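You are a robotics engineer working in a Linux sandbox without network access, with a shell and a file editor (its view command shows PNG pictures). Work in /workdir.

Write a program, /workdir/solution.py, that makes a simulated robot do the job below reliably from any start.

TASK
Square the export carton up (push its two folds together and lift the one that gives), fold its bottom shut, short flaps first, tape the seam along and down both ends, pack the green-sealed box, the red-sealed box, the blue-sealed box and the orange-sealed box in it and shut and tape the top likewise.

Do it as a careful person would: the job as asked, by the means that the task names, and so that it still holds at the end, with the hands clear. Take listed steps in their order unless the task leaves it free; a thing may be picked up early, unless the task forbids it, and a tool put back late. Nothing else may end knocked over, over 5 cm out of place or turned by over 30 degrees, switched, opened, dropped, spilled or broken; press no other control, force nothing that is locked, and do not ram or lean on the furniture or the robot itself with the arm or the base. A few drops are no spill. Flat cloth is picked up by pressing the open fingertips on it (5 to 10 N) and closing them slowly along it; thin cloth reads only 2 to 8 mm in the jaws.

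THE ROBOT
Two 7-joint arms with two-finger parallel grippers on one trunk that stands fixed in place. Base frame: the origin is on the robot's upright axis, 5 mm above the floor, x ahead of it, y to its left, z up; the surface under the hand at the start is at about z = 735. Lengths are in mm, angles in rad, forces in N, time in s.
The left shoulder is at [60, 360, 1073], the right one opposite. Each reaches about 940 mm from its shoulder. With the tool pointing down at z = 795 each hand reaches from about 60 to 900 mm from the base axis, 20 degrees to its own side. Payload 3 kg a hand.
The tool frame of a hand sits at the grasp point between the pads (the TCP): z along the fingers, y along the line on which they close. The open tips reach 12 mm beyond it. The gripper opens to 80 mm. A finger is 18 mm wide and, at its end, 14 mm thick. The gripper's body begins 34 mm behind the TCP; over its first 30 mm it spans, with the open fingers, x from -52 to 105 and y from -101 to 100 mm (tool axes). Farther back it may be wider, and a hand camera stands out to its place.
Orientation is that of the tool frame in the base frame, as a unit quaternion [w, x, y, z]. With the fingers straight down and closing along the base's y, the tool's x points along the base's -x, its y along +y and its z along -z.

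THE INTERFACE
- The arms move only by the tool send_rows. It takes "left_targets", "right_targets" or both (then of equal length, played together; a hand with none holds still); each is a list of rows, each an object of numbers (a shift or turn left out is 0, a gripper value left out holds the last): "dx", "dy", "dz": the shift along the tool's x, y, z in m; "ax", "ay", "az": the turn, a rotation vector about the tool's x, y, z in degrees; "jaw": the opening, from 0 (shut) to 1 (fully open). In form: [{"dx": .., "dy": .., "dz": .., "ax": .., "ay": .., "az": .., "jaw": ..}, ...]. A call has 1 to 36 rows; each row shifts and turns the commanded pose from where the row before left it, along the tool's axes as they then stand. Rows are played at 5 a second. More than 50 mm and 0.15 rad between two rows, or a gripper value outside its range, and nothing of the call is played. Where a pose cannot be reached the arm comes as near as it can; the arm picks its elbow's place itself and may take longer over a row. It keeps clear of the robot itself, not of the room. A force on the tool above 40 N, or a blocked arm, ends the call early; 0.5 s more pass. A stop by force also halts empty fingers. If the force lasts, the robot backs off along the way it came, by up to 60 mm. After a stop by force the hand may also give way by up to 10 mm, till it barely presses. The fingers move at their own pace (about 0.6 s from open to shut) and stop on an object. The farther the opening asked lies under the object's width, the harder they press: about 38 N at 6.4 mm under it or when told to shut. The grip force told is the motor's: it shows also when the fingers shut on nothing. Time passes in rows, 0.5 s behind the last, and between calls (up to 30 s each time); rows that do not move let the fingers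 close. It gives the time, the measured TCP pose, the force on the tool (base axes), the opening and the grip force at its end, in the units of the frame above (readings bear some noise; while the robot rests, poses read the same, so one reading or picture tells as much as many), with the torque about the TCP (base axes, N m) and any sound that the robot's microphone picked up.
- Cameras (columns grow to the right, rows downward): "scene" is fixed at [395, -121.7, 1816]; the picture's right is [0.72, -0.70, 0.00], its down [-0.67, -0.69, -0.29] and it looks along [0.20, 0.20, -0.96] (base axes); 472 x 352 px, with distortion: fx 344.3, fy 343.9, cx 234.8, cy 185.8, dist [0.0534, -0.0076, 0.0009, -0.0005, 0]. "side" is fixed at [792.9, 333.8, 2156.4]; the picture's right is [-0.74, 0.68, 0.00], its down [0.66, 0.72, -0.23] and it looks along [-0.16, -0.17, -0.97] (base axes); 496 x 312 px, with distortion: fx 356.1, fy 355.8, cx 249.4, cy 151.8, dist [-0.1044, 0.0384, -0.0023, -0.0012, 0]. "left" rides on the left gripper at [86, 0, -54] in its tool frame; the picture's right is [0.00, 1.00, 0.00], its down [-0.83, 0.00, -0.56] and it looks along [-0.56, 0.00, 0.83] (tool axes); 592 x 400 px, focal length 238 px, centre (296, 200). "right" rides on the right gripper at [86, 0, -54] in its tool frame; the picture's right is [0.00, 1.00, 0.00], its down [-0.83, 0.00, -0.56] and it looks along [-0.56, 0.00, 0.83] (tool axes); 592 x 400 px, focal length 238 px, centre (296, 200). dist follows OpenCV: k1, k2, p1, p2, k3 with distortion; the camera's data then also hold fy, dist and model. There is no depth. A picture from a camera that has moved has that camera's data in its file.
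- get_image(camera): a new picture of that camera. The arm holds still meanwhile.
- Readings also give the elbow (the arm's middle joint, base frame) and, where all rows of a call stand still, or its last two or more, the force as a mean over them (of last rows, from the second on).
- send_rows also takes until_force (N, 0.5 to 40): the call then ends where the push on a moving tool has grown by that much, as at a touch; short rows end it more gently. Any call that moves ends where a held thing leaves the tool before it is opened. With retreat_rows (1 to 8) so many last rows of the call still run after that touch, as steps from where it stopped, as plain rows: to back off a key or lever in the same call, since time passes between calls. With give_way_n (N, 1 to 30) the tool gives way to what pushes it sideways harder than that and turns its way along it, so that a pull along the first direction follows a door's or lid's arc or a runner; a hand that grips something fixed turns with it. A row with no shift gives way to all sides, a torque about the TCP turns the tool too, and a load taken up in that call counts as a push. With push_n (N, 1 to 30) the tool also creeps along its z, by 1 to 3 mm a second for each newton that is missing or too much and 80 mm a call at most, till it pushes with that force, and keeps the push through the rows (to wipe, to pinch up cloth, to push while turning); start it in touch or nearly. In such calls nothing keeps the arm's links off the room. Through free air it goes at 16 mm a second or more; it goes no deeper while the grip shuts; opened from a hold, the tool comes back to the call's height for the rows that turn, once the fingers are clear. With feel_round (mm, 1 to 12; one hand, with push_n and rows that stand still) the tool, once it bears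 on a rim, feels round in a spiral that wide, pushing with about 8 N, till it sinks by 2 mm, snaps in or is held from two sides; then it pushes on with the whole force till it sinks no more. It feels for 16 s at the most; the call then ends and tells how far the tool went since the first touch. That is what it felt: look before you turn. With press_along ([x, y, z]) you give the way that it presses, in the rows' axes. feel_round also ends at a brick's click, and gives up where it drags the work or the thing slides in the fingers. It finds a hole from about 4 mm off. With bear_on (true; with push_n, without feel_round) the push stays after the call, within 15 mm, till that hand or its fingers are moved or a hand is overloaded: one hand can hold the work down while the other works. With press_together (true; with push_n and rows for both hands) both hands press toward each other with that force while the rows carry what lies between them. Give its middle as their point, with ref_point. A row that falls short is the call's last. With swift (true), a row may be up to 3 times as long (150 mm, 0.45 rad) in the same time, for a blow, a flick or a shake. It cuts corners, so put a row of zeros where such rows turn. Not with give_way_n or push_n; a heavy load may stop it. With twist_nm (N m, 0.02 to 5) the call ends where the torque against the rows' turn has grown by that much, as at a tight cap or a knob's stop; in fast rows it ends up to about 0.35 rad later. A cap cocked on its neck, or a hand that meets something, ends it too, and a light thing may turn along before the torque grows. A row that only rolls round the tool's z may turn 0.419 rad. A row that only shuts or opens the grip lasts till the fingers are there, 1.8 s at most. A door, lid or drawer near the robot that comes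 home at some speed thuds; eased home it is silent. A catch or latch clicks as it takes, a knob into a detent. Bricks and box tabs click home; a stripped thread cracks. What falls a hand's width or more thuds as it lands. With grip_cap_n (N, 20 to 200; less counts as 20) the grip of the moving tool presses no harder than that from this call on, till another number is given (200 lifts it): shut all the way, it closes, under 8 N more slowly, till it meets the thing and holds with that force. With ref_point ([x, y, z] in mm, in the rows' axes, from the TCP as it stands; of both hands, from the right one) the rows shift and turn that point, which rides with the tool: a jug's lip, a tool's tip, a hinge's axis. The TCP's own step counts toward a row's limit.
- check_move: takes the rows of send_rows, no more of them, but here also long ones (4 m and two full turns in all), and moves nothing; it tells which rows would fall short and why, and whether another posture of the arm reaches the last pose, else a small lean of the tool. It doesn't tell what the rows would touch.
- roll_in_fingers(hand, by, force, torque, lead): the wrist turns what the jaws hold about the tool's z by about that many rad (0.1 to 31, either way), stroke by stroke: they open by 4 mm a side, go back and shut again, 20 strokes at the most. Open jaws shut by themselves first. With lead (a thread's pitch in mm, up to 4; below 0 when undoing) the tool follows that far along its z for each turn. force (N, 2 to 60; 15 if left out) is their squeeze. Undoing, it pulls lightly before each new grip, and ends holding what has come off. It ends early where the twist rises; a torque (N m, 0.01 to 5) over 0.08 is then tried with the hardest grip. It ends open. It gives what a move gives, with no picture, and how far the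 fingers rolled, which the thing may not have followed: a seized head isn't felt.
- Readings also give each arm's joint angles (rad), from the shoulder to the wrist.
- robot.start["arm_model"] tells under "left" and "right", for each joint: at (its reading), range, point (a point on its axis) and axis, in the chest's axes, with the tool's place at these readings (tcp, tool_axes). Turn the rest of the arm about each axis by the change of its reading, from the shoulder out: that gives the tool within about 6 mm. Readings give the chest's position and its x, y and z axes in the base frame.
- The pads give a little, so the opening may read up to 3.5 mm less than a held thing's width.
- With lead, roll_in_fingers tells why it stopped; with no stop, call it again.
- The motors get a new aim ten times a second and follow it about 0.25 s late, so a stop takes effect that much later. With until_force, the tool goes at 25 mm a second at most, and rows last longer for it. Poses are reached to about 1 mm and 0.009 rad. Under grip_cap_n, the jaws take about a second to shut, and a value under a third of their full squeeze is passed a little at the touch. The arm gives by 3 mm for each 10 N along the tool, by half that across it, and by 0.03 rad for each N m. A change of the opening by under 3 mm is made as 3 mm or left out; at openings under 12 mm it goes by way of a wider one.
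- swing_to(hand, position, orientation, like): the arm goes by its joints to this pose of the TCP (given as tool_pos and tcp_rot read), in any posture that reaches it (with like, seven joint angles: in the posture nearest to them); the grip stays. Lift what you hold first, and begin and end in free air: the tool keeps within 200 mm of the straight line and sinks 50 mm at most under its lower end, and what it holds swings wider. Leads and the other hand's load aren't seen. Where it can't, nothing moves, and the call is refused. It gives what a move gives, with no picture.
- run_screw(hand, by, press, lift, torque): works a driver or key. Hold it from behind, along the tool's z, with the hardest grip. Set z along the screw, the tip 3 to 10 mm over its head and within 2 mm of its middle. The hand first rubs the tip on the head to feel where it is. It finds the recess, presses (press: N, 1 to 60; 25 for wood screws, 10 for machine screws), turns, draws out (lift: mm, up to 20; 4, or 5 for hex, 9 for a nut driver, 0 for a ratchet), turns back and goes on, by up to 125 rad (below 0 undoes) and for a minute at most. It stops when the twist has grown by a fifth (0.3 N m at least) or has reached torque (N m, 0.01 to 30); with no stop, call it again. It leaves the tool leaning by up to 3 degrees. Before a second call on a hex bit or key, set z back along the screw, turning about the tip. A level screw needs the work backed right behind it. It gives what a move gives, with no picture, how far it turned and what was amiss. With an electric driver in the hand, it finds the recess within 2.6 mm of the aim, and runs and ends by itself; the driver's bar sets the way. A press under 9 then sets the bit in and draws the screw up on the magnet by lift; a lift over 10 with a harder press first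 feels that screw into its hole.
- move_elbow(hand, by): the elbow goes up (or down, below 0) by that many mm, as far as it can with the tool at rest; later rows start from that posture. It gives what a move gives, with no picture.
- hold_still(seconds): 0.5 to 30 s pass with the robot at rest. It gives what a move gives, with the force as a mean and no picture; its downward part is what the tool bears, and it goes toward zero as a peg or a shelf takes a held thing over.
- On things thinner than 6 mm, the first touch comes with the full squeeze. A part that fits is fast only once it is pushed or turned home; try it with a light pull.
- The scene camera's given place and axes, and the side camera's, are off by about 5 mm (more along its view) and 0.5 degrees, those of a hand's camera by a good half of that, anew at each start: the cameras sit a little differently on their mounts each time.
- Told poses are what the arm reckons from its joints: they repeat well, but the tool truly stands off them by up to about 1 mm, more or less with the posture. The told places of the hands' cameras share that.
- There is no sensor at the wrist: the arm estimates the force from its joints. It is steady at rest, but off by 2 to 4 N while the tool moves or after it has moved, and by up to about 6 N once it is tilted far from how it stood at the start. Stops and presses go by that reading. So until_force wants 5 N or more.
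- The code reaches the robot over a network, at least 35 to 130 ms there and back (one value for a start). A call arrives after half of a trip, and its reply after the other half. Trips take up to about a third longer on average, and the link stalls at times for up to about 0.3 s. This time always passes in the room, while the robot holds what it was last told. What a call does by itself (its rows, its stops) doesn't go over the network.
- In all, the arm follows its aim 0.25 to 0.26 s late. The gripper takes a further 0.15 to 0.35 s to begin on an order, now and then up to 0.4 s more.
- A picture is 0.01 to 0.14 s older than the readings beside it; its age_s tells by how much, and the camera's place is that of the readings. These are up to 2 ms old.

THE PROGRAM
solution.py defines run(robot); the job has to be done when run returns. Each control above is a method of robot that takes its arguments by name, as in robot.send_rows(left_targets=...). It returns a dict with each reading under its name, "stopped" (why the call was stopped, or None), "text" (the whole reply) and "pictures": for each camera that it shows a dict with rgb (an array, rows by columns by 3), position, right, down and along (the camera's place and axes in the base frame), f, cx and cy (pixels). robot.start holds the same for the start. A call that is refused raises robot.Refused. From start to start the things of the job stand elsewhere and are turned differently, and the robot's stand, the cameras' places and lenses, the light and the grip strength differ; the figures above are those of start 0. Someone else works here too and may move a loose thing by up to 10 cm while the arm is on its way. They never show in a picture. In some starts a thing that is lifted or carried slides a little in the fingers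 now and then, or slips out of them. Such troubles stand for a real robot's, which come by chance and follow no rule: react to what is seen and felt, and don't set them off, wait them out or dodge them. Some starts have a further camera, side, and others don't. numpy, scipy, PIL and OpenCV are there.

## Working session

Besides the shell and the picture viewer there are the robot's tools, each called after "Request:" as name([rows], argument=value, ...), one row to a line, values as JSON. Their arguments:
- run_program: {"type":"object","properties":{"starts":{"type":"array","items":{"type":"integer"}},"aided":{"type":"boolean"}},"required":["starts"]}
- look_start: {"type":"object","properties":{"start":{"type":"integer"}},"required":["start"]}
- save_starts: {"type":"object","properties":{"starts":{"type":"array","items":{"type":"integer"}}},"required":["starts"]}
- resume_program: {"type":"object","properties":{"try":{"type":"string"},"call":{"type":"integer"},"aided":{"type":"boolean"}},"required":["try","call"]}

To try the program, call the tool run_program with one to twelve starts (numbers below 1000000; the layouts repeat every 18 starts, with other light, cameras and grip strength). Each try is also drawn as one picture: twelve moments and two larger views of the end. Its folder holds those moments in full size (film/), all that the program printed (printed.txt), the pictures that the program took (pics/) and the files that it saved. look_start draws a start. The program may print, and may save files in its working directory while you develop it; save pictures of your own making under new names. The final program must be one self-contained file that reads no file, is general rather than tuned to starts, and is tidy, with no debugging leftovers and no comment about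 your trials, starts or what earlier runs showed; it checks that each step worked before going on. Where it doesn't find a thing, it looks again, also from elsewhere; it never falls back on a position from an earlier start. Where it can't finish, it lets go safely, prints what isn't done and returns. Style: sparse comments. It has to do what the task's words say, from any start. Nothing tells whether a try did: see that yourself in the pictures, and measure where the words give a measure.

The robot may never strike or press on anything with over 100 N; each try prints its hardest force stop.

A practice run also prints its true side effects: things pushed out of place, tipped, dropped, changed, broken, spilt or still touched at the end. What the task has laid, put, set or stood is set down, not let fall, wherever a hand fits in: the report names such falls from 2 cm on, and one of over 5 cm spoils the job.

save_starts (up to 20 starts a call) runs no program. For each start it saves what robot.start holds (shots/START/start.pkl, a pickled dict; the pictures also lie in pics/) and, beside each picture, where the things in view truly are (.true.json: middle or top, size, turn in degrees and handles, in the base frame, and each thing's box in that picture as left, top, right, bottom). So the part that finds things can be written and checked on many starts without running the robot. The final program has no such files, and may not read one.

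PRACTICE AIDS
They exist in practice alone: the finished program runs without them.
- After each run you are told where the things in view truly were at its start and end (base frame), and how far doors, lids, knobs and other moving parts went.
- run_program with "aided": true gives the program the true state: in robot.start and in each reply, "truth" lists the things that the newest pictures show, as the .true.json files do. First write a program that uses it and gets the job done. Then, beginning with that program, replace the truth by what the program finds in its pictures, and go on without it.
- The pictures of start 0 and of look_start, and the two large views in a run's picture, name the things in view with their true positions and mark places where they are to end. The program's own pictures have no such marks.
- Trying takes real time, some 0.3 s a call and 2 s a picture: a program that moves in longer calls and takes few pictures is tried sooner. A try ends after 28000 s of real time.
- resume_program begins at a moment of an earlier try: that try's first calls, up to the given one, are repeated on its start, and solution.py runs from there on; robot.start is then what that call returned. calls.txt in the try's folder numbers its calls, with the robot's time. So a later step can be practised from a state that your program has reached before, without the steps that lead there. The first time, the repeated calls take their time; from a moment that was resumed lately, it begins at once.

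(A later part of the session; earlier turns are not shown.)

```bash
cd /workdir && cat src/z_dev.py src/h_run.py build.py lg.sh sm.sh last.sh; ls; ls runs 2>/dev/null | tail -20
```

```text
# ---- DEV ONLY
import builtins, pickle, base64, zlib, sys, traceback
np.set_printoptions(precision=1,suppress=True,linewidth=250)
def print(*a):
    with open('log.txt','a') as f: builtins.print(*a,file=f)
I=lambda v:'['+' '.join(str(int(round(x))) for x in v)+']'
class Spy:
    def __init__(s,r): s.r=r; s.start=r.start; s.Refused=r.Refused; s.n=CALL0; s.truth={}; s.pics=0
    def __getattr__(s,name):
        def f(**k):
            s.n+=1
            try: r=getattr(s.r,name)(**k)
            except s.Refused as e: print(f'  {s.n} {name} REFUSED',[x.name for x in traceback.extract_stack() if hasattr(Job,x.name)][-2:],str(e)[:200]); raise
            if name=='get_image': s.pics+=1; s.truth.update({t['name'].replace('export carton ',''):t for t in r.get('truth',[])})
            else:
                s.truth={}
                fr=[x for x in traceback.extract_stack() if hasattr(Job,x.name) and x.name not in('move','close_in','roll')]
                hs=[h for h in SIDES if h+'_targets' in k or k.get('hand')==h] or SIDES
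                ex=[l.split('; the commanded')[0].replace('the force on the tool changed by as much as was asked','touch')[:200] for l in r['text'].split('\n') if l and not l.startswith(('hardest','time_s','left_','right_','chest','stops so','left joints allow','right joints allow'))]
                o=''
                with open('q.txt','a') as fq: builtins.print(s.n,name,fr[-1].name if fr else '',r['time_s'],*[I(np.degrees(r[h+'_joint angles']))+I(r[h+'_elbow'])+I(r[h+'_tool_pos']) for h in SIDES],file=fq)
                if getattr(JOB,'room',None):
                    P=JOB.hands.models['left'].forward(np.array(r['left_joint angles']))[2]; gap=JOB.room.within(JOB.room.wall,P[[2,3,4]])
                    if gap.min()<105: o+=f' WALL{I(gap)}'
                if name!='send_rows': o+=' '+name[:5]
                for h in hs:
                    q=np.degrees(r[h+'_joint angles']); lim=np.degrees(np.array(s.start['arm_model'][h]['range']).T) if 'arm_model' in s.start else LIM
                    odd=abs(sin(q[2])*sin(q[1]))>.4 or min((q-lim[0]).min(),(lim[1]-q).min())<3
                    o+=f" {h[0]} F{I(r[h+'_force'])} w{r[h+'_gripper_width']:.1f}"+(f" Q{I(q)}" if odd else '')
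                    if h=='left' and any('lay_tape' in x.name for x in fr) and JOB.carton is not None: o+=f" T{r[h+'_torque']@JOB.site.axes[:,1]:.2f}"
                if fr and any('tape' in x.name for x in fr) and r.get('truth') and 'left' in JOB.hands.loaded:
                    try:
                        t={t['name'].replace('export carton ',''):t for t in r['truth']}; S=JOB.site; c,R,_=true_carton(t); u=R[:,0]*np.sign(R[:,0]@S.axes[:,0])
                        o+=f" c{I(S.local(c)-(JOB.rim-75.5)*Z)} yaw{heading(u@S.axes):.0f} "+' '.join(f"{v['now']:.0f}" for n,v in sorted(t.items()) if 'flap' in n and abs(v['now']-90)>1 and ('bottom' in n)==(JOB.lie=='over'))
                        g=t.get('red tape gun')
                        if g: P=np.array(r['left_tool_pos']); G=Rotation.from_quat(np.roll(r['left_tcp_rot'],-1)).as_matrix()@on_gun()[1].T; o+=f" in{I((vec(*g['centre'])-P)@G+GUN_GRIP-29*Z)}"
                        if g and g['tilt']>80:
                            a=S.local(vec(*g['centre'])); d=S.local(vec(*g['handles'][0]))-a; st=np.degrees(np.arctan2(d[2],d[0]))+10.3
                            o+=f" gun{I(a+frame(Y,-slope(st))@(GUN_ROLLER*FLAT)-(JOB.rim+BOARD)*Z)} st{st:.0f}"
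                    except Exception as e: o+=' ?'
                th=[t for t in r.get('truth',[]) if t['name'].endswith('left wall')]
                if fr and fr[-1].name=='open_carton' and r.get('truth'):
                    try:
                        c,R,a=true_carton({t['name'].replace('export carton ',''):t for t in r['truth']}); S=JOB.site; d=R@(LENGTH*X+WIDTH*slope(a))/2
                        o+=f" near{I(S.local(c-d))} far{I(S.local(c+d))} L{I(S.local(vec(*r['left_tool_pos']))[::2])} R{I(S.local(vec(*r['right_tool_pos']))[::2])}"
                    except Exception: pass
                print(f"  {s.n} {fr[-1].name if fr else ''}"+o,f"th{th[0]['now']:.0f}" if th and fr and fr[-1].name in('square_up','open_carton','follow') else '',*ex)
            return r
        return f
LIM=np.array([[-164,-99,-164,6,-164,-33,-209],[164,99,164,174,164,179,119]])
def true_carton(t):
    th=None
    for n in('left wall','right wall','back wall'):
        if n in t: th=t[n]['now'] if n!='back wall' else 180-t[n]['now']
    d=vec(WIDTH*cos(th),0,WIDTH*sin(th)); C=vec(LENGTH,0,0); M={'left wall':d,'back wall':C+d,'right wall':C}; n=vec(sin(th),0,-cos(th))*1.75
    for e,s in(('top',1),('bottom',-1)):
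        M.update({f'front {e} flap':C/2+s*75.5*Y-1.75*Z,f'back {e} flap':C/2+d+s*75.5*Y+1.75*Z,f'left {e} flap':d/2+s*72*Y-n,f'right {e} flap':C+d/2+s*72*Y+n})
    a=np.array([M[n] for n in M if n in t]); q=np.array([t[n]['pivot'] for n in M if n in t]); R=Rotation.align_vectors(q-q.mean(0),a-a.mean(0))[0].as_matrix()
    return q.mean(0)-R@a.mean(0)+R@(C+d)/2,R,th
def spy_on():
    global fit
    _fit=fit; _init=Shot.__init__
    def init(s,p,e,h): _init(s,p,e,h); s.hand=h
    Shot.__init__=init
    def fit(*a,**k):
        r=_fit(*a,**k); fit.last=(a,r); return r
    def wrap_(name,tell):
        old=getattr(Job,name)
        def new(self,*a,**k):
            try: return old(self,*a,**k)
            finally:
                try: print('*',name,f'p{self.hands.robot.pics} m{fit.last[1][1]:.2f}',*tell(self,self.hands.robot.truth,*a))
                except Exception as e: print('*',name,'?',repr(e))
        setattr(Job,name,new)
    def carton(self,t,*a):
        (shots,_,model,*_),(s,m)=fit.last; yield s[:5]; yield I(s[5:13])
        pickle.dump(([(x.place,x.eye.gain,x.eye.mount,x.hand) for x in shots],fit.last[0][3],fit.last[0][4],s,self.lie,self.table,t),open(f'see{self.hands.robot.pics}.pkl','wb'))
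        if m<.4:
            ims=[]
            for x in shots[:2]:
                im=np.uint8(np.clip(x.rgb-8,0,255)).copy()
                for p in x.pixels(rim_points(model(s[:13]))[outline(x,model(s[:13]))[0]]): cv2.circle(im,tuple(np.int32(np.clip(p+.5,-1e4,1e4)).tolist()),1,(255,0,0),-1)
                ims.append(im)
            cv2.imwrite(f'fit{self.hands.robot.pics}.png',np.hstack(ims)[...,::-1])
        if t:
            c,R,th=true_carton(t); yaw=heading(R[:,1])-90 if self.lie=='lying' else heading(R[:,0])
            yield 'err'; yield np.r_[(vec(*s[:2],0)-c*FLAT)@rot(Z,s[2])[:,:2],wrap(s[2]-yaw,180)]; yield f'th{th:.0f} z{c[2]-self.table:.1f}'
            yield ' '.join(f"{''.join(w[0] for w in n.split()[:2])}{v['now']:.0f}" for n,v in sorted(t.items()) if 'flap' in n and abs(v['now'])>2.5 and abs(v['now']-90)>1)
    def gun(self,t,*a):
        yield self.gun; g=t.get('red tape gun')
        if g: yield 'err'; yield (self.gun-vec(*g['centre'][:2],g['yaw']))@rot(Z,g['yaw']); yield f"z{g['centre'][2]-self.table:.1f}"
    def box(self,t,shots,seal,*a):
        p,a=self.boxes[seal]; yield seal; yield I(np.r_[p,a]); g=t.get(seal+'-sealed box')
        if g: yield 'err'; yield (p-g['centre']-63*Z)@rot(Z,a)
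    wrap_('see_carton',carton); wrap_('calibrate',carton); wrap_('see_gun',gun); wrap_('see_box',box)
def run(robot):
    global JOB
    spy_on(); robot=Spy(robot)
    if STATE:
        JOB=job=Job.__new__(Job); first,d=pickle.loads(zlib.decompress(base64.b64decode(STATE))); job.__dict__=unpack(d); job.hands.robot=robot; job.hands.reply=robot.start if 'left_force' in robot.start else job.hands.reply
    else: JOB=job=Job(robot); first=0
    for k,v in dict(gun_home=job.gun,holds_gun=False,tape_laid=False).items(): job.__dict__.setdefault(k,v)
    job.failures=Trouble,robot.Refused
    if 'custom' in globals():
        job.hands.aim={h:job.hands.pose(h) for h in SIDES}
        try: return custom(job)
        except Exception: print(traceback.format_exc()); return
    for i,(name,step) in enumerate(job.steps()):
        if i<first: continue
        pickle.dump((robot.n,i,pack(job.__dict__)),open(f'state{i}.pkl','wb'))
        if i>LAST: break
        print('==',i,name,'call',robot.n,'t',job.hands.reply['time_s'],job.work if i==4 else '')
        try:
            if RETRY:
                if not job.attempt(name,step): print('FAILED',name); return
            else: step()
        except Exception as e:
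            print('FAILED',name,repr(e) if isinstance(e,Trouble) else traceback.format_exc())
            for c in('left','right','scene'): robot.get_image(camera=c)
            return
    print('DONE t',job.hands.reply['time_s'])
def pack(o):
    if isinstance(o,dict): return {k:pack(v) if k not in('robot','pictures','survey','failures') else [] for k,v in o.items()}
    if isinstance(o,(list,tuple)): return type(o)(pack(v) for v in o)
    if type(o).__name__ in('Hands','Eye','Site','Room','ArmModel'): return {'__cls':type(o).__name__,**pack(o.__dict__)}
    return o
def unpack(o):
    if isinstance(o,dict):
        d={k:unpack(v) for k,v in o.items() if k!='__cls'}
        if '__cls' not in o: return d
        c=globals()[o['__cls']]; x=c.__new__(c); x.__dict__=d; return x
    if isinstance(o,(list,tuple)): return type(o)(unpack(v) for v in o)
    return o

def run(robot):
    job = Job(robot)
    steps = job.steps()
    for done, (name, step) in enumerate(steps):
        if not job.attempt(name, step):
            print("Not done:", "; ".join(name for name, _ in steps[done:]))
            return
    print("The carton is packed and taped.")
# build.py [final] | [last=N] [from=RUNDIR:STEP] [retry]
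import sys,glob,pickle,base64,zlib
a=dict((x.split('=')+[1])[:2] for x in sys.argv[1:])
s=''.join(open(f).read() for f in sorted(glob.glob('/workdir/src/[a-y]_*.py')))
if 'final' not in a:
    st,n='',0
    if 'from' in a:
        d,i=a['from'].split(':'); n,i,o=pickle.load(open(f'/workdir/runs/{d}/state{i}.pkl','rb')); st=base64.b64encode(zlib.compress(pickle.dumps((i,o)))).decode(); print('resume',d,'call',n)
    s+=f"\nSTATE={st!r}\nCALL0={n}\nLAST={a.get('last',99)}\nRETRY={'retry' in a}\n"+open('/workdir/src/z_dev.py').read()
if 'custom' in a: s+='\n'+open(a['custom']).read()
open('/workdir/solution.py','w').write(s.rstrip()+'\n'); compile(s,'solution.py','exec')
# lg.sh [NNN|-] [grep pattern]
cd /workdir; n=$(basename $(bash last.sh) | cut -d_ -f1); [ -n "$1" ] && [ "$1" != - ] && n=$1
for d in $(ls -d runs/${n}* | sort -V); do echo "#### $d"; grep -E "${2:-.}" $d/log.txt | cut -c1-${3:-220}; done
# summary of logs: sm.sh [NNN]
bash /workdir/lg.sh ${1:--} 'Trying|whole|REFUSED|leant|FAILED|DONE|Error|thud|crack|limit|blocked|out of reach|== 4' 230
python3 /workdir/wall.py $1
D=$(ls -d /workdir/runs/* | sort -V | tail -1); echo $D
build.py
crop.py
dev
last.sh
lg.sh
logs.sh
mk.sh
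mont.py
pics
runs
shots
sm.sh
solution.py
src
start0
v
wall.py
082_start4
083_start6
084_start4
085_start4
086_start4
087_start4
088_start4
089_start10
089_start11
089_start12
089_start5
089_start8
089_start9
090_start11
090_start13
090_start14
090_start15
090_start16
090_start17
090_start8
```

```bash
cd /workdir && cat src/c_see.py src/d_find.py src/e_poses.py
```

```text
# ---------------------------------------------------------------- seeing

COLOUR_BLEED = 0.8


class Eye:
    """What has been learnt about one hand camera: its colour cast and how it sits on its mount."""

    def __init__(self):
        self.gain = None
        self.mount = np.zeros(6)


class Shot:
    """A hand camera's picture, white-balanced on the blue table."""

    def __init__(self, picture, eye, hand):
        self.eye = eye
        self.place = vec(*picture["position"])
        self.axes = np.c_[picture["right"], picture["down"], picture["along"]]
        self.focal, self.middle = picture["f"], vec(picture["cx"], picture["cy"]) - 0.5
        rgb = cv2.GaussianBlur(np.asarray(picture["rgb"], np.float32), (0, 0), 0.7) + 8
        if eye.gain is None:
            ratio = rgb[..., 0] / rgb[..., 2]
            table = np.median(rgb[ratio < np.percentile(ratio, 40)], axis=0)
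            eye.gain = np.float32(vec(0.85, 1.0, 1.14) * table[1] / table)
        self.rgb = rgb * eye.gain
        red, green, blue = np.log(self.rgb).transpose(2, 0, 1)
        self.warm, self.green, self.light = red - blue, green - (red + blue) / 2, green
        self.masks = {"brown": np.clip((self.warm + 0.3) / 0.7, 0, 1), "red": np.clip(self.green / -0.33, 0, 1)}
        self.open = np.zeros(rgb.shape[:2], np.float32)
        self.open[2:-14, 2:-2] = 1
        position, turn, jaw = hand
        finger = np.r_[grid((-12, 11), (-3, 17), (-8, 13)), grid((-14, 14), (2, 31), (-36,))] + Y * jaw / 2
        for side in (1, -1):
            corners = self.pixels(position + finger * vec(1, side, 1) @ turn.T)
            cv2.fillConvexPoly(self.open, cv2.convexHull(np.int32(corners)), 0)

    def pixels(self, points, mount=None):
        mount = self.eye.mount if mount is None else mount
        seen = (points - self.place) @ self.axes - mount[:3]
        seen = seen @ Rotation.from_rotvec(np.radians(mount[3:])).as_matrix()
        return seen[..., :2] / np.maximum(seen[..., 2:], 1) * self.focal + self.middle

    def at(self, image, points):
        return sample(image, self.pixels(points))


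def sample(image, pixels):
    return ndimage.map_coordinates(image, [pixels[..., 1], pixels[..., 0]], order=1)


def block(low, high):
    corners = grid(*zip(low, high))
    return corners[[[0, 1, 3, 2], [4, 5, 7, 6], [0, 1, 5, 4], [2, 3, 7, 6], [0, 2, 6, 4], [1, 3, 7, 5]]]


def carton_faces(corner, flaps):
    """Both faces of all panels; x along the long walls, y to the top. Flaps: bottom, then top; long first."""
    slant = WIDTH * vec(cos(corner), 0, sin(corner))
    folds = np.array([0 * X, LENGTH * X, LENGTH * X + slant, slant]) - (LENGTH * X + slant) / 2
    faces = []
    for i in range(4):
        a, b = folds[i], folds[(i + 1) % 4]
        along = unit(b - a)
        out = vec(along[2], 0, -along[0])
        a, b = a + out * BOARD / 2, b + out * BOARD / 2
        hinge = HEIGHT / 2 - BOARD * (i % 2)
        panels = [(a - Y * hinge, b - Y * hinge, 2 * hinge * Y, out)]
        for end, fold in ((-Y, flaps[i]), (Y, flaps[4 + i])):
            panels.append((a + end * hinge + along * BOARD, b + end * hinge - along * BOARD,
                           FLAP * (end * cos(fold) - out * sin(fold)), out * cos(fold) + end * sin(fold)))
        for p, q, span, normal in panels:
            faces += [np.array([p, q, q + span, p + span]) + normal * BOARD * half for half in (0.5, -0.5)]
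    return np.array(faces)


def rim_points(faces):
    steps = np.linspace(0.08, 0.92, 7)[:, None]
    edges = np.roll(faces, -1, axis=1) - faces
    return faces[:, :, None] + edges[:, :, None] * steps


def outline(shot, faces):
    """Which rim points of the faces lie on their silhouette, and the outward normals there."""
    points = rim_points(faces)
    rays = faces - shot.place - shot.axes @ shot.eye.mount[:3]
    planes = np.cross(rays, np.roll(rays, -1, axis=1))
    planes *= -np.sign(np.einsum("fek,fk->fe", planes, rays.mean(axis=1)))[..., None]
    planes /= np.linalg.norm(planes, axis=-1, keepdims=True) + 1e-9
    sight = points - (faces - rays)[0, 0]
    keep = sight @ shot.axes[:, 2] > 20
    for aside in (0.001, 0.016):
        beside = sight / np.linalg.norm(sight, axis=-1, keepdims=True) + planes[:, :, None] * aside
        keep[keep] = ~(np.einsum("nk,fek->nfe", beside[keep], planes) < 0).all(axis=-1).any(axis=-1)
    normals = (planes @ shot.axes)[..., :2]
    normals /= np.linalg.norm(normals, axis=-1, keepdims=True) + 1e-9
    return keep, np.broadcast_to(normals[:, :, None], points.shape[:3] + (2,))[keep]


def search(shots, colour, model, guess, reach, turns, step=12):
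    """The shift and turn of the guess (x, y, heading, ...) whose silhouette best frames the colour."""
    steps = np.arange(-(reach // step), reach // step + 1) * step
    shifts = grid(steps, steps, (0,))
    masks = [cv2.GaussianBlur(np.float32(shot.masks[colour] > 0.7) * shot.open, (0, 0), 3) for shot in shots]
    found = []
    for turn in turns:
        state = vec(*guess)
        state[2] += turn
        faces, score = model(state), 0
        for shot, mask in zip(shots, masks):
            keep, normals = outline(shot, faces)
            pixels = shot.pixels(rim_points(faces)[keep][::2] + shifts[:, None])
            inside, outside = (sample(mask, pixels + normals[::2] * by) for by in (-4, 6))
            score = score + (inside - outside).mean(axis=1)
        state[:2] += shifts[score.argmax(), :2]
        found.append((score.max(), state))
    return max(found, key=lambda entry: entry[0])[1]


def find_edges(shot, colour, faces, reach):
    keep, normals = outline(shot, faces)
    pixels = shot.pixels(rim_points(faces)[keep])
    offsets = np.arange(-reach - 3, reach + 3.1, 0.25)
    profile = sample(shot.masks[colour], pixels[:, None] + normals[:, None] * offsets[:, None])
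    drop = (profile[:, 8:-16] - profile[:, 16:-8]) * (profile[:, :-24] > 0.7) * (profile[:, 24:] < 0.62)
    edges = pixels + normals * (offsets[12 + drop.argmax(axis=1), None] - COLOUR_BLEED)
    visible = sample(shot.open, pixels) > 0.99
    good = visible & (drop.max(axis=1) > 0.15) & (sample(shot.open, edges + 2 * normals) > 0.99)
    keep[keep] = good
    return keep, normals[good], edges[good], visible.sum()


def fit(shots, colour, model, guess, spread, eyes=()):
    """Lay the model's silhouette on the colour's edges. Gives its state and the share of it that matches.

    The mounts of the given eyes are fitted along with it and returned behind the state.
    """
    count = len(guess)
    prior = np.r_[guess, np.zeros(6 * len(eyes))]
    spread = np.r_[spread, [2, 2, 3, 0.25, 0.25, 0.25] * len(eyes)]
    state, free = prior.copy(), np.flatnonzero(spread)

    def misses(values, edges):
        points = rim_points(model(values[:count]))
        mounts = dict(zip(eyes, values[count:].reshape(-1, 6)))
        return np.concatenate([((shot.pixels(points[keep], mounts.get(shot.eye)) - found) * normals).sum(axis=1)
                               for shot, (keep, normals, found, _) in zip(shots, edges)])

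    for reach in (14, 10, 7, 5, 5, 5):
        edges = [find_edges(shot, colour, model(state[:count]), reach) for shot in shots]
        miss = misses(state, edges)
        if len(miss) < 12:
            return state, 0.0
        slopes = np.array([misses(state + np.eye(len(state))[i] * 0.02, edges) - miss for i in free]).T / 0.02
        change = np.zeros(len(free))
        for scale in np.geomspace(reach / 2, reach / 7, 4):
            weighted = slopes.T * 0.5 / (1 + ((miss + slopes @ change) / scale) ** 2)
            change = -np.linalg.solve(weighted @ slopes + np.diag(spread[free] ** -2.0),
                                      weighted @ miss + (state - prior)[free] / spread[free] ** 2)
        state[free] += change
    return state, (abs(misses(state, edges)) < 1.5).sum() / sum(entry[3] for entry in edges)


def gun_faces():
    """The red parts of the tape gun: the hub of the roll and the handle."""
    ring = np.array([GUN_HUB + 35.7 * vec(cos(a), sin(a), 0) for a in range(0, 360, 30)])
    hub = [ring[[i, i + 1, 10 - i, 11 - i]] for i in range(5)]
    return np.concatenate([hub] + [block((x, -26.5, 14), (x + 31, -8.7, 44)) for x in np.arange(-149.5, -30, 31)])


def slot_depth(shots, state):
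    """How dark the slots are that a flat carton in this state would show."""
    lines = grid(np.arange(-12, 13) + (WIDTH - LENGTH) / 2, np.r_[-140:-84:5, 85:141:5], (11,))
    lines = (lines @ rot(Z, state[2]).T + state[[0, 1, 3]]).reshape(25, 2, -1, 3)
    across = np.array([shot.at(shot.light, lines).mean(axis=2) for shot in shots])
    brown = np.array([shot.at(shot.masks["brown"] * shot.open, lines).mean(axis=(0, 2)) for shot in shots])
    return ((np.minimum(across[:, :-10], across[:, 10:]) - across[:, 5:-5]).max(axis=1) * (brown > 0.8)).sum()


def seal_mask(shot, seal):
    tint = {"green": shot.green / 0.4, "red": shot.green / -0.3, "blue": (shot.warm + 0.3) / -0.3,
            "orange": (shot.warm - 2 * abs(shot.green)) / 0.7}[seal]
    return np.clip(tint, 0, 1) * shot.open


def find_box(shots, seal, near, reach, headings=range(0, 180, 10)):
    """Middle of the box's top, its heading and how well it matches (0 to 1)."""
    spots = grid(np.arange(-77.5, 78, 5), np.arange(-17.5, 18, 5), (0,))
    top, middle = abs(spots[:, 1]) < 12, abs(spots[:, 0]) < 25
    spots[:, 1] *= 1.25
    tints = [seal_mask(shot, seal) for shot in shots]
    whites = [np.clip(1.3 - (abs(shot.warm) + abs(shot.green)) * 4, 0, 1) * shot.open for shot in shots]

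    def best(places, turns):
        found = []
        for turn in turns:
            points, score = places[:, None] + spots @ rot(Z, turn).T, 0
            for shot, tint, white in zip(shots, tints, whites):
                pixels = shot.pixels(points)
                ends, sides = pixels[:, top & ~middle], pixels[:, ~top & ~middle]
                contrast = sample(shot.light, ends).mean(axis=1) - sample(shot.light, sides).mean(axis=1)
                score = score + (sample(tint, pixels[:, top & middle]).mean(axis=1) * sample(white, ends).mean(axis=1)
                                 * np.tanh(np.maximum(contrast + 0.1, 0) * 2))
            found.append((places[score.argmax()], turn, score.max() / len(shots)))
        return max(found, key=lambda entry: entry[2])

    steps = np.arange(-reach, reach + 1, 6)
    places = near + grid(steps, steps, (0,))
    tinted = sum(shot.at(cv2.blur(tint, (5, 5)), places) for shot, tint in zip(shots, tints))
    place, turn, _ = best(places[np.argsort(-tinted)[:300]], headings)
    steps = np.arange(-5, 6, 2)
    return best(place + grid(steps, steps, (0,)), turn + steps)


def fit_box(shot, top, turn):
    ends = np.array([block((23 * side, -12.5, 0), (82.5 * side, 12.5, 0))[4] for side in (1, -1)])

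    def model(state):
        return Site(*state, top[2]).world(ends)

    guess, palest = vec(*top[:2], turn), shot.rgb.min(axis=2)
    shot.masks["white"] = np.clip(2 * palest / shot.at(palest, model(guess).mean(axis=1)).mean() - 1, 0, 1)
    state = fit([shot], "white", model, guess, (4, 4, 3))[0]
    return vec(*state[:2], top[2]), state[2]


def carton_model(lie, table):
    """State: x, y, heading, corner angle, height error and the eight flaps' folds."""
    def model(state):
        corner = state[3]
        axes, height = {"flat": (np.eye(3), BOARD + WIDTH / 2 * sin(corner)),
                        "lying": (rot(Y, corner - 180), BOARD + LENGTH / 2 * sin(corner)),
                        "over": (rot(X, -90), RIM_OVER - HEIGHT / 2),
                        "upright": (rot(X, 90), RIM_UPRIGHT - HEIGHT / 2)}[lie]
        return Site(*state[:3], table + height + state[4]).world(carton_faces(corner, state[5:]) @ axes.T)

    return model


def slid_gun(points, droop, slide):
    """Where points of the gun are once it has drooped about the grip and slid along its handle."""
    return GUN_GRIP + (points - GUN_GRIP + slide * X) @ rot(Y, droop).T


def find_gun_slide(shot, place):
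    """Droop, slide and match (0 to 1) of the held gun's hub; place maps the unslid gun to the room."""
    rings = GUN_HUB + np.array([[radius * vec(cos(a), sin(a), 0) for a in range(140, 280, 8)]
                                for radius in (31, 34, 35.5, 38.5, 40, 43)])
    slides = grid(np.arange(-6, 50, 0.7), np.arange(-20, 21))
    red = shot.at(np.float32(shot.green < -0.08), place(np.array([slid_gun(rings, *slide) for slide in slides])))
    score = (red[:, :3] - red[:, 3:]).mean(axis=(1, 2))
    return *slides[score > score.max() - 0.02].mean(axis=0), score.max()


# ---------------------------------------------------------------- hand poses, each in its thing's frame

def leaning(out, lean):
    """Fingers down, with the wrist leant and the camera turned towards out."""
    return frame(-Z * cos(lean) - out * sin(lean), out)


def viewing(target, out, lean, distance):
    turn = leaning(out, lean)
    return target - turn @ (CAMERA + distance * CAMERA_VIEW), turn, 80


def slope(angle):
    return vec(cos(angle), 0, sin(angle))


def pusher(fold, lean):
    """Both open fingers against the fold that stays on the table."""
    turn = leaning(X, -lean)
    return fold + (16 * sin(lean) + lean ** 2 / 600) * Z - turn @ vec(9, 0, TIP), turn, 80


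def lifter(point, lean, jaw):
    """Jaws astride the fold that rises, the outer fingertip at the point."""
    turn = frame(-slope(90 - lean), Y)
    return point - turn @ vec(0, jaw / 2, TIP), turn, jaw


def astride(fold, corner, rise, lean, jaw):
    """One fingertip on each of the two walls that meet in the fold; the long one rises by rise."""
    short, long = -slope(corner + rise), -slope(rise)
    short_face, long_face = BOARD * slope(corner + rise - 90), BOARD * slope(rise + 90)
    depth = np.linalg.lstsq(np.c_[short, -long], jaw * slope(-lean) - short_face + long_face, rcond=None)[0][0]
    return lifter(fold + depth * short + short_face, lean, jaw)


def tipping(edge, angle):
    """Pinching the upper flap of a sleeve that lies along y and is tipped up about its far lower edge."""
    turn = rot(-X, angle)
    return edge + turn @ vec(0, -276, LENGTH + 1.5 * BOARD), turn @ frame(Y, X)


def station(out, rim):
    return out * 150 + (rim + 160) * Z, leaning(out, 12), 80


def on_flap(hinge, out, fold, radius, lean, inside=False, back=0):
    turn = leaning(out, lean)
    face, up = out * cos(fold) + Z * sin(fold), Z * cos(fold) - out * sin(fold)
    if not inside and fold < -lean:
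        return hinge + FLAP * up + BOARD * face + turn @ vec(9 + back, 0, FLAP - radius - TIP), turn, 60
    face, back = (-face, back) if inside else (face, back + BOARD)
    return hinge + radius * up + back * face + turn @ vec(9 * np.sign(face @ turn[:, 0]), 0, -TIP), turn, 60


def in_long_flap(rim, side, fold, back=0):
    return on_flap(vec(0, side * WIDTH / 2, rim), side * Y, fold, 62, np.interp(fold, (-40, 0), (20, 14)), True, back)


def on_long_flap(rim, side, fold, back=0):
    radius = np.interp(fold, (-50, 0, 30, 90), (62, 52, 54, 42))
    lean = np.interp(fold, (-15, 0, 40, 90), (0, 5, 18, 25))
    return on_flap(vec(-20 * side, side * WIDTH / 2, rim), side * Y, fold, radius, lean, back=back)


def on_short_flap(rim, side, fold, back=0):
    radius, lean = np.interp(fold, (50, 135, 165), (60, 40, 32)), np.interp(fold, (20, 100, 150), (6, 22, 12))
    return on_flap(vec(-side * LENGTH / 2, 0, rim - BOARD), -side * X, fold, radius, lean, back=back)


def on_long_wall(rim, side, inside, gap):
    return on_flap(vec(0, side * WIDTH / 2, rim), side * Y, 0, -13, 12 if inside else 20, inside, gap)[:2] + (20,)


def holding_down(point, bearing, lean):
    turn = leaning(rot(Z, bearing) @ X, lean)
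    return point - turn @ vec(9, 0, TIP), turn, 80


def squeezing(side, middle, roll, gap):
    """The left hand lies level and rolls the carton; the right one is its pivot."""
    wall = WIDTH / 2 + BOARD + gap
    if side < 0:
        turn = leaning(-Y, 45)
        return middle - wall * Y - turn @ vec(-9, 0, TIP), turn, 0
    camera, dip = rot(Y, roll) @ -Z, -6 * cos(roll)
    turn = frame(-Y * cos(dip) - camera * sin(dip), camera)
    return middle + (wall + abs(9 * sin(dip))) * Y - turn @ (TIP * Z), turn, 60


def on_gun(droop=0, slide=0):
    return GUN_GRIP - slide * X, leaning(X, -16 - droop)


def rolling(roller, steep, hold=on_gun()):
    """Holding the gun upright over the seam, its roller at the given point and its handle rising by steep.

    A low handle is also swung a little towards the arm, which would not reach it otherwise.
    """
    gun = rot(Z, np.interp(steep, (40, 56), (12, 0))) @ frame(Y, -slope(steep))
    return roller + gun @ (hold[0] - GUN_ROLLER) + 2.5 * Z, gun @ hold[1]
```

```bash
cd /workdir && cat src/f_room.py; sed -n 1,290p src/g_job.py
```

```text
# ---------------------------------------------------------------- choosing places to work

HAND_BALLS = np.r_[grid((0,), (-45, 45), (-5,), (15,)), grid((0,), (-75, -38, 0, 38, 75), (-60, -78), (27,)),
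                   [[-38, 0, -55, 20], [88, 0, -60, 21], [0, 0, -135, 48], [0, 0, -215, 70]]]
GUN_PARTS = ((-154, -30, 0), (-20, -5, 46)), ((-25, -46, 0), (92, 65, 58)), ((80, -63, 0), (154, 10, 58))
STAND_PART = (-97, -120, 0), (97, 120, BOX_TOP)


def hand_balls(poses):
    return np.concatenate([np.c_[pose[0] + HAND_BALLS[:, :3] @ pose[1].T, HAND_BALLS[:, 3]] for pose in poses])


def slab_balls(half_length, half_width, height):
    return grid(np.linspace(-half_length, half_length, 13), np.linspace(-half_width, half_width, 11), (height,), (0,))


FLAT_BALLS = slab_balls(HALF_FLAT, HEIGHT / 2 + FLAP, 8)


class Room:
    """The table's front edge, the wall at its left and what stands on it."""

    def __init__(self, shots, table, carton, gun, stand):
        self.table = table
        self.blocks = [(gun, *part) for part in GUN_PARTS] + [(stand, *STAND_PART)]
        self.corner = vec(150, -600)
        cells = grid(np.arange(150, 1150, 10), np.arange(-600, 1000, 10), (table,)).reshape(100, 160, 3)
        known = [carton] + [site.world(block(vec(*low) - 15, vec(*high) + 15)) for site, low, high in self.blocks]
        bare, other = np.zeros((2, 100, 160), bool)
        for shot in shots:
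            view = shot.open.copy()
            for faces in known:
                cv2.fillConvexPoly(view, cv2.convexHull(np.int32(shot.pixels(faces.reshape(-1, 3)))), 0)
            seen, warm = shot.at(view, cells) > 0.99, shot.at(cv2.blur(shot.warm, (5, 5)), cells)
            bare |= seen & (warm < -0.19)
            other |= seen & (warm > -0.1)
        bare = ndimage.binary_opening(bare, iterations=2)
        pieces = ndimage.label(bare | ~other)[0]
        top = cells[bare & (pieces == np.bincount(pieces[bare]).argmax())]
        sides = min((rot(Z, turn)[:, :2] * vec(-1, 1) for turn in range(-15, 16)),
                    key=lambda normals: ((top - vec(650, 100, 0)) @ normals).max(axis=0).sum())
        self.front, self.wall = ((normal, (top @ normal).max()) for normal in sides.T)
        other &= ~bare & (self.within(self.front, cells) > 40) & (self.within(self.wall, cells) > 40)
        self.others = ndimage.distance_transform_edt(~ndimage.binary_opening(other, iterations=2)) * 10

    @staticmethod
    def within(border, points):
        return border[1] - points @ border[0]

    def clearance(self, balls, places):
        """The least gap round balls (x, y, z, radius) that are set down at each place (x, y, heading)."""
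        turns = Rotation.from_rotvec(np.radians(places[:, 2:]) * Z).as_matrix()
        points = balls[:, :3] @ turns.transpose(0, 2, 1) + (places * FLAT + self.table * Z)[:, None]
        cell = np.clip(np.int32(np.round((points[..., :2] - self.corner) / 10)), 0, np.array(self.others.shape) - 1)
        gaps = [self.within(self.wall, points) + 10, self.others[cell[..., 0], cell[..., 1]] + 0.25 * balls[:, 2]]
        for site, low, high in self.blocks:
            outside = np.maximum(low - site.local(points), site.local(points) - high)
            gaps.append(np.linalg.norm(np.maximum(outside, 0), axis=-1)
                        + np.minimum(outside[..., :2].max(axis=-1), 0) * (outside[..., 2] <= 0))
        return (np.min(gaps, axis=0) - balls[:, 3]).min(axis=1)


def best_place(room, models, places, balls, poses, worth):
    """The place that leaves most room round the hands and at the joints' limits."""
    balls = np.r_[balls, hand_balls(poses["left"] + poses["right"])]
    worth = worth - 30 * np.exp(-room.clearance(balls, places) / 8)
    best, best_worth = places[0], -np.inf
    for i in np.argsort(-worth)[:120]:
        if worth[i] <= best_worth:
            break
        site = Site(*places[i], room.table)
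        spare = min(models[hand].posture(site.pose(pose))[1] for hand in SIDES for pose in poses[hand])
        if worth[i] - 30 * np.exp(-spare / 5) > best_worth:
            best, best_worth = places[i], worth[i] - 30 * np.exp(-spare / 5)
    return best


def opening_place(room, models, here):
    places = np.r_[[here], grid(np.arange(440, 660, 20), np.arange(0, 300, 20), (here[2], -138, -125, -110))]
    places = places[(room.within(room.front, places * FLAT) > 140) & (abs(places[:, 2] + 114) < 31)]
    poses = {"left": [pusher(-HALF_FLAT * X, 5), pusher(-100 * X, 40), pusher(-150 * X + 100 * Z, 20)],
             "right": [lifter(vec(HALF_FLAT + 10, 0, 8), 12, 60), lifter(vec(HALF_FLAT, 0, 14), 25, 56),
                       lifter(vec(HALF_FLAT, 0, 280), 34, 28), lifter(vec(110, 0, 380), 0, 0)]}
    change = abs(places - here)
    effort = np.linalg.norm(change, axis=1) / 150 + 3 * change.any(axis=1) + 2 * (change[:, 2] > 0)
    return best_place(room, models, places, FLAT_BALLS, poses, -effort)


def slide_via(room, here, goal):
    """Where to slide the flat carton, unturned, so that both legs of its way to the goal are clear."""
    vias = np.r_[[here, (*goal[:2], here[2])], here + grid(range(-180, 61, 30), range(-120, 121, 30), (0,))]
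    ways = np.concatenate([np.linspace(here, vias, 8), np.linspace(vias, goal, 8)])
    gaps = room.clearance(FLAT_BALLS, ways.reshape(-1, 3)).reshape(16, -1)
    cost = np.exp(-gaps / 8).sum(axis=0) + np.linalg.norm(np.diff(ways, axis=0), axis=2).sum(axis=0) / 300
    if goal[2] != here[2]:
        cost += np.exp((75 - gaps[8]) / 25) / 3
    cost[2:] += 0.3
    return vias[cost.argmin()]


def dragging_hands(room, here, goal):
    """One fingertip on the carton's middle to shift it, or two on its flaps to turn it as well."""
    if goal[2] == here[2]:
        return {"left": (TIP * Z, leaning(rot(Z, 150 - here[2]) @ X, 0), 0)}
    way = np.linspace(here, goal, 5)
    choices = []
    for spots in itertools.permutations(grid((-125, -70, 70, 125), (-110, 110), (TIP,)), 2):
        across = spots[0] - spots[1]
        apart = min((rot(Z, place[2]) @ across)[1] for place in way)
        poses = {hand: (spot, leaning(side * unit(across), 4), 0) for (hand, side), spot in zip(SIDES.items(), spots)}
        gap = room.clearance(hand_balls(poses.values()), way).min()
        choices.append((min(apart, 230) + 6 * min(gap, 20) - Site(*here).world(spots[1])[0] / 10, poses))
    return max(choices, key=lambda choice: choice[0])[1]


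def squaring_place(room, models, work):
    places = grid(np.arange(410, 560, 15), np.arange(0, 260, 15), (work[2] - 155,))
    places = places[room.within(room.front, places * FLAT) > 50]
    poses = {"left": [tipping(vec(-75, 149 - back, 0), 0) for back in (0, 50)],
             "right": [lifter(vec(15, 0, 350), 0, 30), lifter(vec(15, 0, 145), 0, 30), lifter(vec(-155, 0, 215), -10, 30)]}
    balls = np.r_[slab_balls(170, 155, 60), slab_balls(160, 155, 10)]
    return best_place(room, models, places, balls, poses, -np.linalg.norm((places - work + 60 * X)[:, :2], axis=1) / 100)


def work_place(room, models):
    places = grid(np.arange(450, 561, 15), np.arange(40, 261, 20), np.arange(-32, -11, 4))
    places = places[room.within(room.front, places * FLAT) > 135]
    poses = both(lambda side: [squeezing(side, 128 * Z, 0, 20), squeezing(side, 101 * Z, 180, 20),
                               raised(on_short_flap(RIM_OVER, side, 0, 15), 45),
                               on_short_flap(RIM_UPRIGHT, side, 0, 15), in_long_flap(RIM_UPRIGHT, side, -90)])
    poses["left"] += [rolling(vec(x, 0, rim - 54), steep, on_gun(10)) for rim in (RIM_OVER, RIM_UPRIGHT)
                      for x, steep in ((-128, 95), (130, 40))]
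    poses["left"] += [Site(turn=-155).pose(tipping(-106 * Y, 36)), rolling(vec(125, 120, RIM_UPRIGHT), 63, on_gun(10))]
    poses["right"].append(holding_down(vec(0, -62, RIM_OVER), -90, 45))
    return best_place(room, models, places, slab_balls(110, 80, 10), poses, 0)


# ---------------------------------------------------------------- the job

def flap_folds(bottom=(0, 0), top=(0, 0)):
    """Folds of all flaps from those of each end's long and short ones."""
    return vec(*bottom, *bottom, *top, *top)


class Job:
    def __init__(self, robot):
        self.hands = Hands(robot)
        self.eyes = {hand: Eye() for hand in SIDES}
        self.table = 738.0
        self.tries, self.failures = 0, (Trouble, robot.Refused)
        self.lie, self.carton, self.folds = "flat", None, flap_folds()
        self.gun, self.gun_home, self.boxes = None, None, {}
        self.gun_seat, self.gun_slide = np.zeros((2, 2))
        self.holds_gun, self.tape_laid = False, False
        self.survey, self.room, self.work = [], None, None

    @property
    def bench(self):
        return Site(z=self.table)

    @property
    def site(self):
        return Site(*self.carton[:3], self.table)

    @property
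    def rim(self):
        return RIM_UPRIGHT if self.lie == "upright" else RIM_OVER

    def move(self, **ways):
        return self.hands.move(self.site, **ways)

    def shots(self, *hands):
        return [Shot(self.hands.robot.get_image(camera=hand)["pictures"][hand], self.eyes[hand],
                     self.hands.pose(hand) + (self.hands.jaw(hand),)) for hand in hands or SIDES]

    def overview(self, *hands):
        """Go to where the cameras see the whole table; to another such place at each new try."""
        shift = (vec(0, 0, 0), vec(-60, 50, -30), vec(40, -60, -20))[self.tries % 3]
        goals = {hand: (vec(505, 100 + 200 * SIDES[hand], 400) + shift, leaning(-X, -14), 80) for hand in hands or SIDES}
        self.hands.travel(self.bench, 370, **goals)

    def park_right(self):
        self.hands.travel(self.bench, 370, right=(vec(520, -360, 370), leaning(-X, 0), 80))

    def stations(self):
        self.hands.travel(self.site, self.rim + 130,
                          **both(lambda side: station(rot(Z, 15 * (self.tries % 2)) @ Y * side, self.rim)))

    def see_carton(self, *hands):
        """Measure the carton afresh and tell how far it has moved."""
        shots, model, flat = self.shots(*hands), carton_model(self.lie, self.table), self.lie == "flat"
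        guesses = [np.r_[self.carton[:4], 0, self.folds]] + [self.carton] * (not self.folded())

        def fitted(guess):
            square = abs(wrap(guess[5:], 90)) < 5
            return fit(shots, "brown", model, guess, np.r_[20, 20, 8, 4, 0, np.where(square, 0 if flat else 2.5, 10)])

        if flat:
            guesses += [np.r_[self.carton[:3], corner, 0, self.folds] for corner in (15, 30, 45)]
        reach, turns = (260, range(-84, 85, 6)) if flat else (130, range(-36, 37, 6))
        searched = (search(shots, "brown", model, guess, reach, turns, 10) for guess in guesses)
        state, match = self.carton, 0
        for found in map(fitted, itertools.chain(guesses, searched)):
            state, match = found if found[1] > match + 0.06 else (state, match)
            if match > 0.7:
                break
        require(match > (0.6 if flat else 0.3), f"the carton does not look as it should (match {match:.2f})")
        moved = np.linalg.norm((state - self.carton)[:3] * vec(1, 1, 3))
        if len(shots) > 1 or moved > 12:
            self.carton = state
        return moved

    @staticmethod
    def close_in(go, see):
        """Approach a thing until it is still where it was last seen."""
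        for _ in range(4):
            go()
            if see() < 15:
                return
        raise Trouble("a thing keeps moving")

    def inspect(self):
        self.close_in(self.stations, self.see_carton)

    def squeeze(self):
        return (self.hands.read("left", "force") - self.hands.read("right", "force")) @ self.site.axes / 2

    def feel_down(self, hand, depth, force=8):
        return self.hands.move(**{hand: raised(self.hands.aim[hand], -depth)}, step=2, until_force=force)

    # finding the things

    def find_carton(self):
        self.overview()
        shots, model = self.shots(), carton_model("flat", self.table)
        spread = np.r_[30, 30, 10, 0, 10, np.zeros(8)]
        guess = search(shots, "brown", model, np.r_[580, 130, 0, 2.1, 0, self.folds], 340, range(-220, -40, 6))
        state, match = fit(shots, "brown", model, guess, spread)
        require(match > 0.35, "no flat carton is in view")
        state[2] = max(state[2] - vec(0, 180), key=lambda turn: slot_depth(shots, vec(*state[:2], turn, self.table + state[4])))
        middle = (vec(*state[:2], 0) + vec(520, 80, 0)) / 2
        for bearing, aside, lean in ((130, 70, -8), (70, 10, 0)):
            self.hands.move(self.bench, **both(
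                lambda side: viewing(middle + side * aside * Y, rot(Z, side * bearing) @ X, lean, 400)))
            shots += self.shots()
        state = self.calibrate(shots, state, spread)
        self.carton, self.survey = state, shots
        self.press_on_carton(dragging_hands(None, state, state))
        self.table = self.hands.pose("left")[0][2] - TIP - FLAT_TOP
        self.overview("left")
        self.calibrate(shots, state, spread * (np.arange(13) < 3))

    def calibrate(self, shots, guess, spread):
        eyes = list(self.eyes.values())
        state, match = fit(shots, "brown", carton_model("flat", self.table), guess, spread, eyes)
        require(match > 0.85, "the views of the flat carton disagree")
        for eye, mount in zip(eyes, state[13:].reshape(2, 6)):
            eye.mount = mount
        self.table += state[4]
        return np.r_[state[:4], 0, self.folds]

    def see_gun(self, reach=130):
        def model(state):
            return Site(*state, self.table).world(gun_faces())

        shots = self.shots("left")
        guess = vec(660, 490, 0) if self.gun is None else self.gun
        state, match = fit(shots, "red", model, search(shots, "red", model, guess, reach, range(-48, 49, 8), 8), (9, 9, 5))
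        require(match > 0.45, "the tape gun is not in view")
        self.gun = state
        self.survey += shots
        return np.linalg.norm((state - guess) * vec(1, 1, 3))

    def over_gun(self):
        self.hands.travel(self.bench, 330, left=viewing(vec(*self.gun[:2], 30) - 35 * Y, rot(Z, 55) @ X, -20, 290))

    def find_gun(self):
        self.hands.travel(self.bench, 370, left=viewing(vec(620 + 60 * self.tries, 370, 0), -X, -8, 500))
        self.see_gun(280)
        self.close_in(self.over_gun, self.see_gun)
        self.gun_home = self.gun
        self.overview("left")

    def view_from_above(self, hand, point):
        out = unit((self.hands.models[hand].points[0] - point) * FLAT)
        views = [viewing(self.bench.local(point), out, lean, 290 + 30 * self.tries) for lean in range(-15, 31, 5)]
        view = max(views, key=lambda pose: min(self.spare(hand, [self.bench.pose(pose)]), 10))
        self.hands.travel(self.bench, 330, **{hand: view})

    def spare(self, hand, poses):
        return min(self.hands.models[hand].posture(pose)[1] for pose in poses)

    def find_boxes(self):
        self.overview("right")
        shots = self.shots("right")
        near, _, score = max((find_box(shots, seal, vec(650, -150, self.table + BOX_TOP), 350) for seal in SEALS),
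                             key=lambda found: found[2])
        require(score > 0.3, "no sealed box is in view")
        self.view_from_above("right", near)
        shots = self.shots("right")
        for seal in SEALS:
            self.see_box(shots, seal, near, 260)
        self.survey += shots
        self.overview("right")

    def see_box(self, shots, seal, near, reach):
        top, turn, score = find_box(shots, seal, near, reach)
        require(score > 0.35, f"the {seal}-sealed box is not in view")
        self.boxes[seal] = fit_box(shots[0], top, turn)
        return np.linalg.norm(top - near)

    def map_room(self):
        tops, turns = zip(*self.boxes.values())
        stand = Site(*np.mean(tops, axis=0)[:2], turns[1], self.table)
        self.room = Room(self.survey, self.table, carton_model("flat", self.table)(self.carton),
                         Site(*self.gun, self.table), stand)
        self.work = work_place(self.room, self.hands.models)

    # squaring the carton up

    def press_on_carton(self, tips):
        hover = {hand: raised(tip, 170) for hand, tip in tips.items()}
        hover.setdefault("right", viewing(0 * Z, rot(Z, -120 - self.carton[2]) @ X, 15, 560))
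        self.close_in(lambda: self.hands.travel(self.site, 200, **hover), self.see_carton)
        self.move(**{hand: raised(tip, 35) for hand, tip in tips.items()}, step=20)
        for hand in tips:
            require(self.feel_down(hand, 50), "the fingertip did not meet the carton")

    def make_room(self):
        """Slide the flat carton to where both hands fit beside its folds."""
        for _ in range(6):
            self.overview()
            self.see_carton()
            here = self.carton[:3]
            goal = opening_place(self.room, self.hands.models, here)
            if (goal == here).all():
                return
            via = slide_via(self.room, here, goal)
            goal = goal if np.linalg.norm(via - here) < 35 else via
            tips = dragging_hands(self.room, here, goal)
            self.press_on_carton(tips)
            if np.linalg.norm(self.carton[:3] - here) < 15:
                held = {hand: (self.site.local(self.hands.aim[hand][0]) - 4 * Z, tip[1]) for hand, tip in tips.items()}
                way = [Site(*place, self.table) for place in np.linspace(self.carton[:3], goal + unit(goal - here) * 3, 6)]
                self.carton[:3] += 0.75 * (goal - here)
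                self.hands.move(**{hand: [site.pose(pose) for site in way] for hand, pose in held.items()}, step=8, turn=2)
        raise Trouble("the flat carton would not slide clear")

    def open_carton(self):
        """Push the folds together, lift the one that gives and pinch it."""
        near, far = -HALF_FLAT * X, HALF_FLAT * X
        self.close_in(lambda: self.hands.travel(self.site, 220, left=pusher(near + vec(90, 0, 220), 20),
                                                right=lifter(far + vec(0, 0, 220), 12, 60)), self.see_carton)

        def hinged(corner, press):
            rising = far + (BOARD + WIDTH * sin(corner)) * Z
            sliding = far - (LENGTH + WIDTH * cos(corner)) * X
            return (pusher(sliding + press * X, np.interp(corner, (20, 70), (5, 43))),
                    lifter(rising - press * unit(rising - sliding - 2 * Z), 12, 60))

        def tilted(corner, rise, jaw, press=1):
            span = LENGTH * slope(rise) + WIDTH * slope(rise + corner)
            rising, lean = far + (6 + span[2]) * Z, 25 + rise / 4.5
            hook = lifter(rising - 24 * slope(90 - lean) + 2 * X, lean, jaw)
            return (pusher(far + (press - span[0]) * X, min(43, 8 + rise)),
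                    astride(rising, corner, rise, lean, jaw) if rise > 20 else hook)

        def follow(pairs, **pace):
            self.move(**dict(zip(SIDES, map(list, zip(*pairs)))), **pace)

        self.move(left=[pusher(near + vec(-10, 0, 80), 5), pusher(near + vec(-5, 0, 25), 5)],
                  right=[lifter(far + vec(10, 0, 90), 12, 60), lifter(far + vec(10, 0, 55), 12, 60)], step=20)
        self.move(left=pusher(near + vec(-4, 0, 1), 5), step=5)
        if self.carton[3] < 9:
            self.move(right=lifter(far + vec(4, 0, 8), 12, 60), step=6)
            press = 13
            for _ in range(2):
                self.move(left=pusher(near + vec(press, 0, -1), 5), right=lifter(far + vec(-press, 0, 10), 12, 60), step=2)
                press = min(press + (self.squeeze() @ X + 33.5) / 3, 19)
            follow([hinged(corner, np.interp(corner, (8, 22, 45, 60), (press, 12, 6, 4)))
                    for corner in (4, 8, 14, 22, 32, 45, 60)], step=5, turn=3)
            follow([hinged(*stage) for stage in ((45, 3), (30, 3), (20, 3), (18, -10))], step=6)
        self.move(right=[lifter(far + vec(8, 0, 25), 18, 58), lifter(far + vec(-6, 0, 14), 25, 56)], step=5)
        self.move(left=hinged(10, 16)[0], step=3)
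        follow([tilted(22, 0, 50, 12)], step=5)
        require(self.squeeze() @ X < -4, "the fold slipped off the finger")
        follow([tilted(*stage) for stage in ((30, 8, 45, 4), (34, 18, 40), (34, 28, 34), (32, 40, 28))], step=7)
        backing = self.site.local(self.hands.aim["left"][0])
        pinch = tilted(32, 40, 28)[1][:2] + (0,)
        follow([((backing - 2 * i * X, leaning(X, -43)), pinch) for i in range(6)], grip_cap_n=20)
        self.hands.loaded.add("right")
        self.move(right=raised(pinch, 25), step=3)
        require(5 < self.hands.jaw("right") < 22, "the carton's fold is not in the fingers")
        self.move(left=pusher(vec(-150, 0, 100), 20), right=lifter(vec(110, 0, 380), 0, 0), step=15)

    def square_up(self):
        """Stand the opened sleeve on one fold and press the other down past square, so that it stays square."""
        self.make_room()
        self.open_carton()
        place = squaring_place(self.room, self.hands.models, self.work)
        spot, hands = Site(*place, self.table), self.hands
        aside = self.site.pose(pusher(vec(-200, 0, 360), 0))
        hands.move(left=[aside, (vec(600, max(aside[0][1], 380), aside[0][2]), aside[1])])
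        hands.move(spot, right=[lifter(380 * Z, 0, 0), lifter(350 * Z, 0, 0)], step=20)
        require(self.feel_down("right", 50, 6) and hands.jaw("right") > 5, "the sleeve did not come down on its fold")
        hands.release("right", 34)

        def diamond(corner):
            span = LENGTH * X + WIDTH * slope(corner)
            top, rise = np.linalg.norm(span) * Z, 90 - np.degrees(np.arctan2(span[2], span[0]))
            if corner < 75:
                return top - PALM * Z, lifter(top, 0, 0)[1], 14 + 100 * sin(corner / 2) / cos(corner / 2)
            return astride(top - Z, corner, rise, (90 - rise - corner / 2) * 0.6, np.interp(corner, (80, 120), (76, 30)))

        hands.move(spot, right=[diamond(corner) for corner in (25, 35, 45, 55, 65)], step=2)
        hands.move(spot, right=[diamond(corner) for corner in (80, 90, 100, 110, 120, 135)], step=5)
        hands.wait(12)
        hands.move(spot, right=[astride(vec(-WIDTH, 0, BOARD) + LENGTH * slope(180 - corner), corner, 180 - corner, -10, 30)
                                for corner in (125, 110, 95, 85)], step=8)
        self.lie = "lying"
        self.carton = np.r_[spot.world(-WIDTH / 2 * X)[:2], place[2], 91, 0, self.folds]

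    def stand_up(self):
        """Tip the sleeve onto its top flaps by one bottom flap and turn it to the place of work."""
        hands, edge = self.hands, 149 * Y
        self.overview("right")
        self.see_carton()
```

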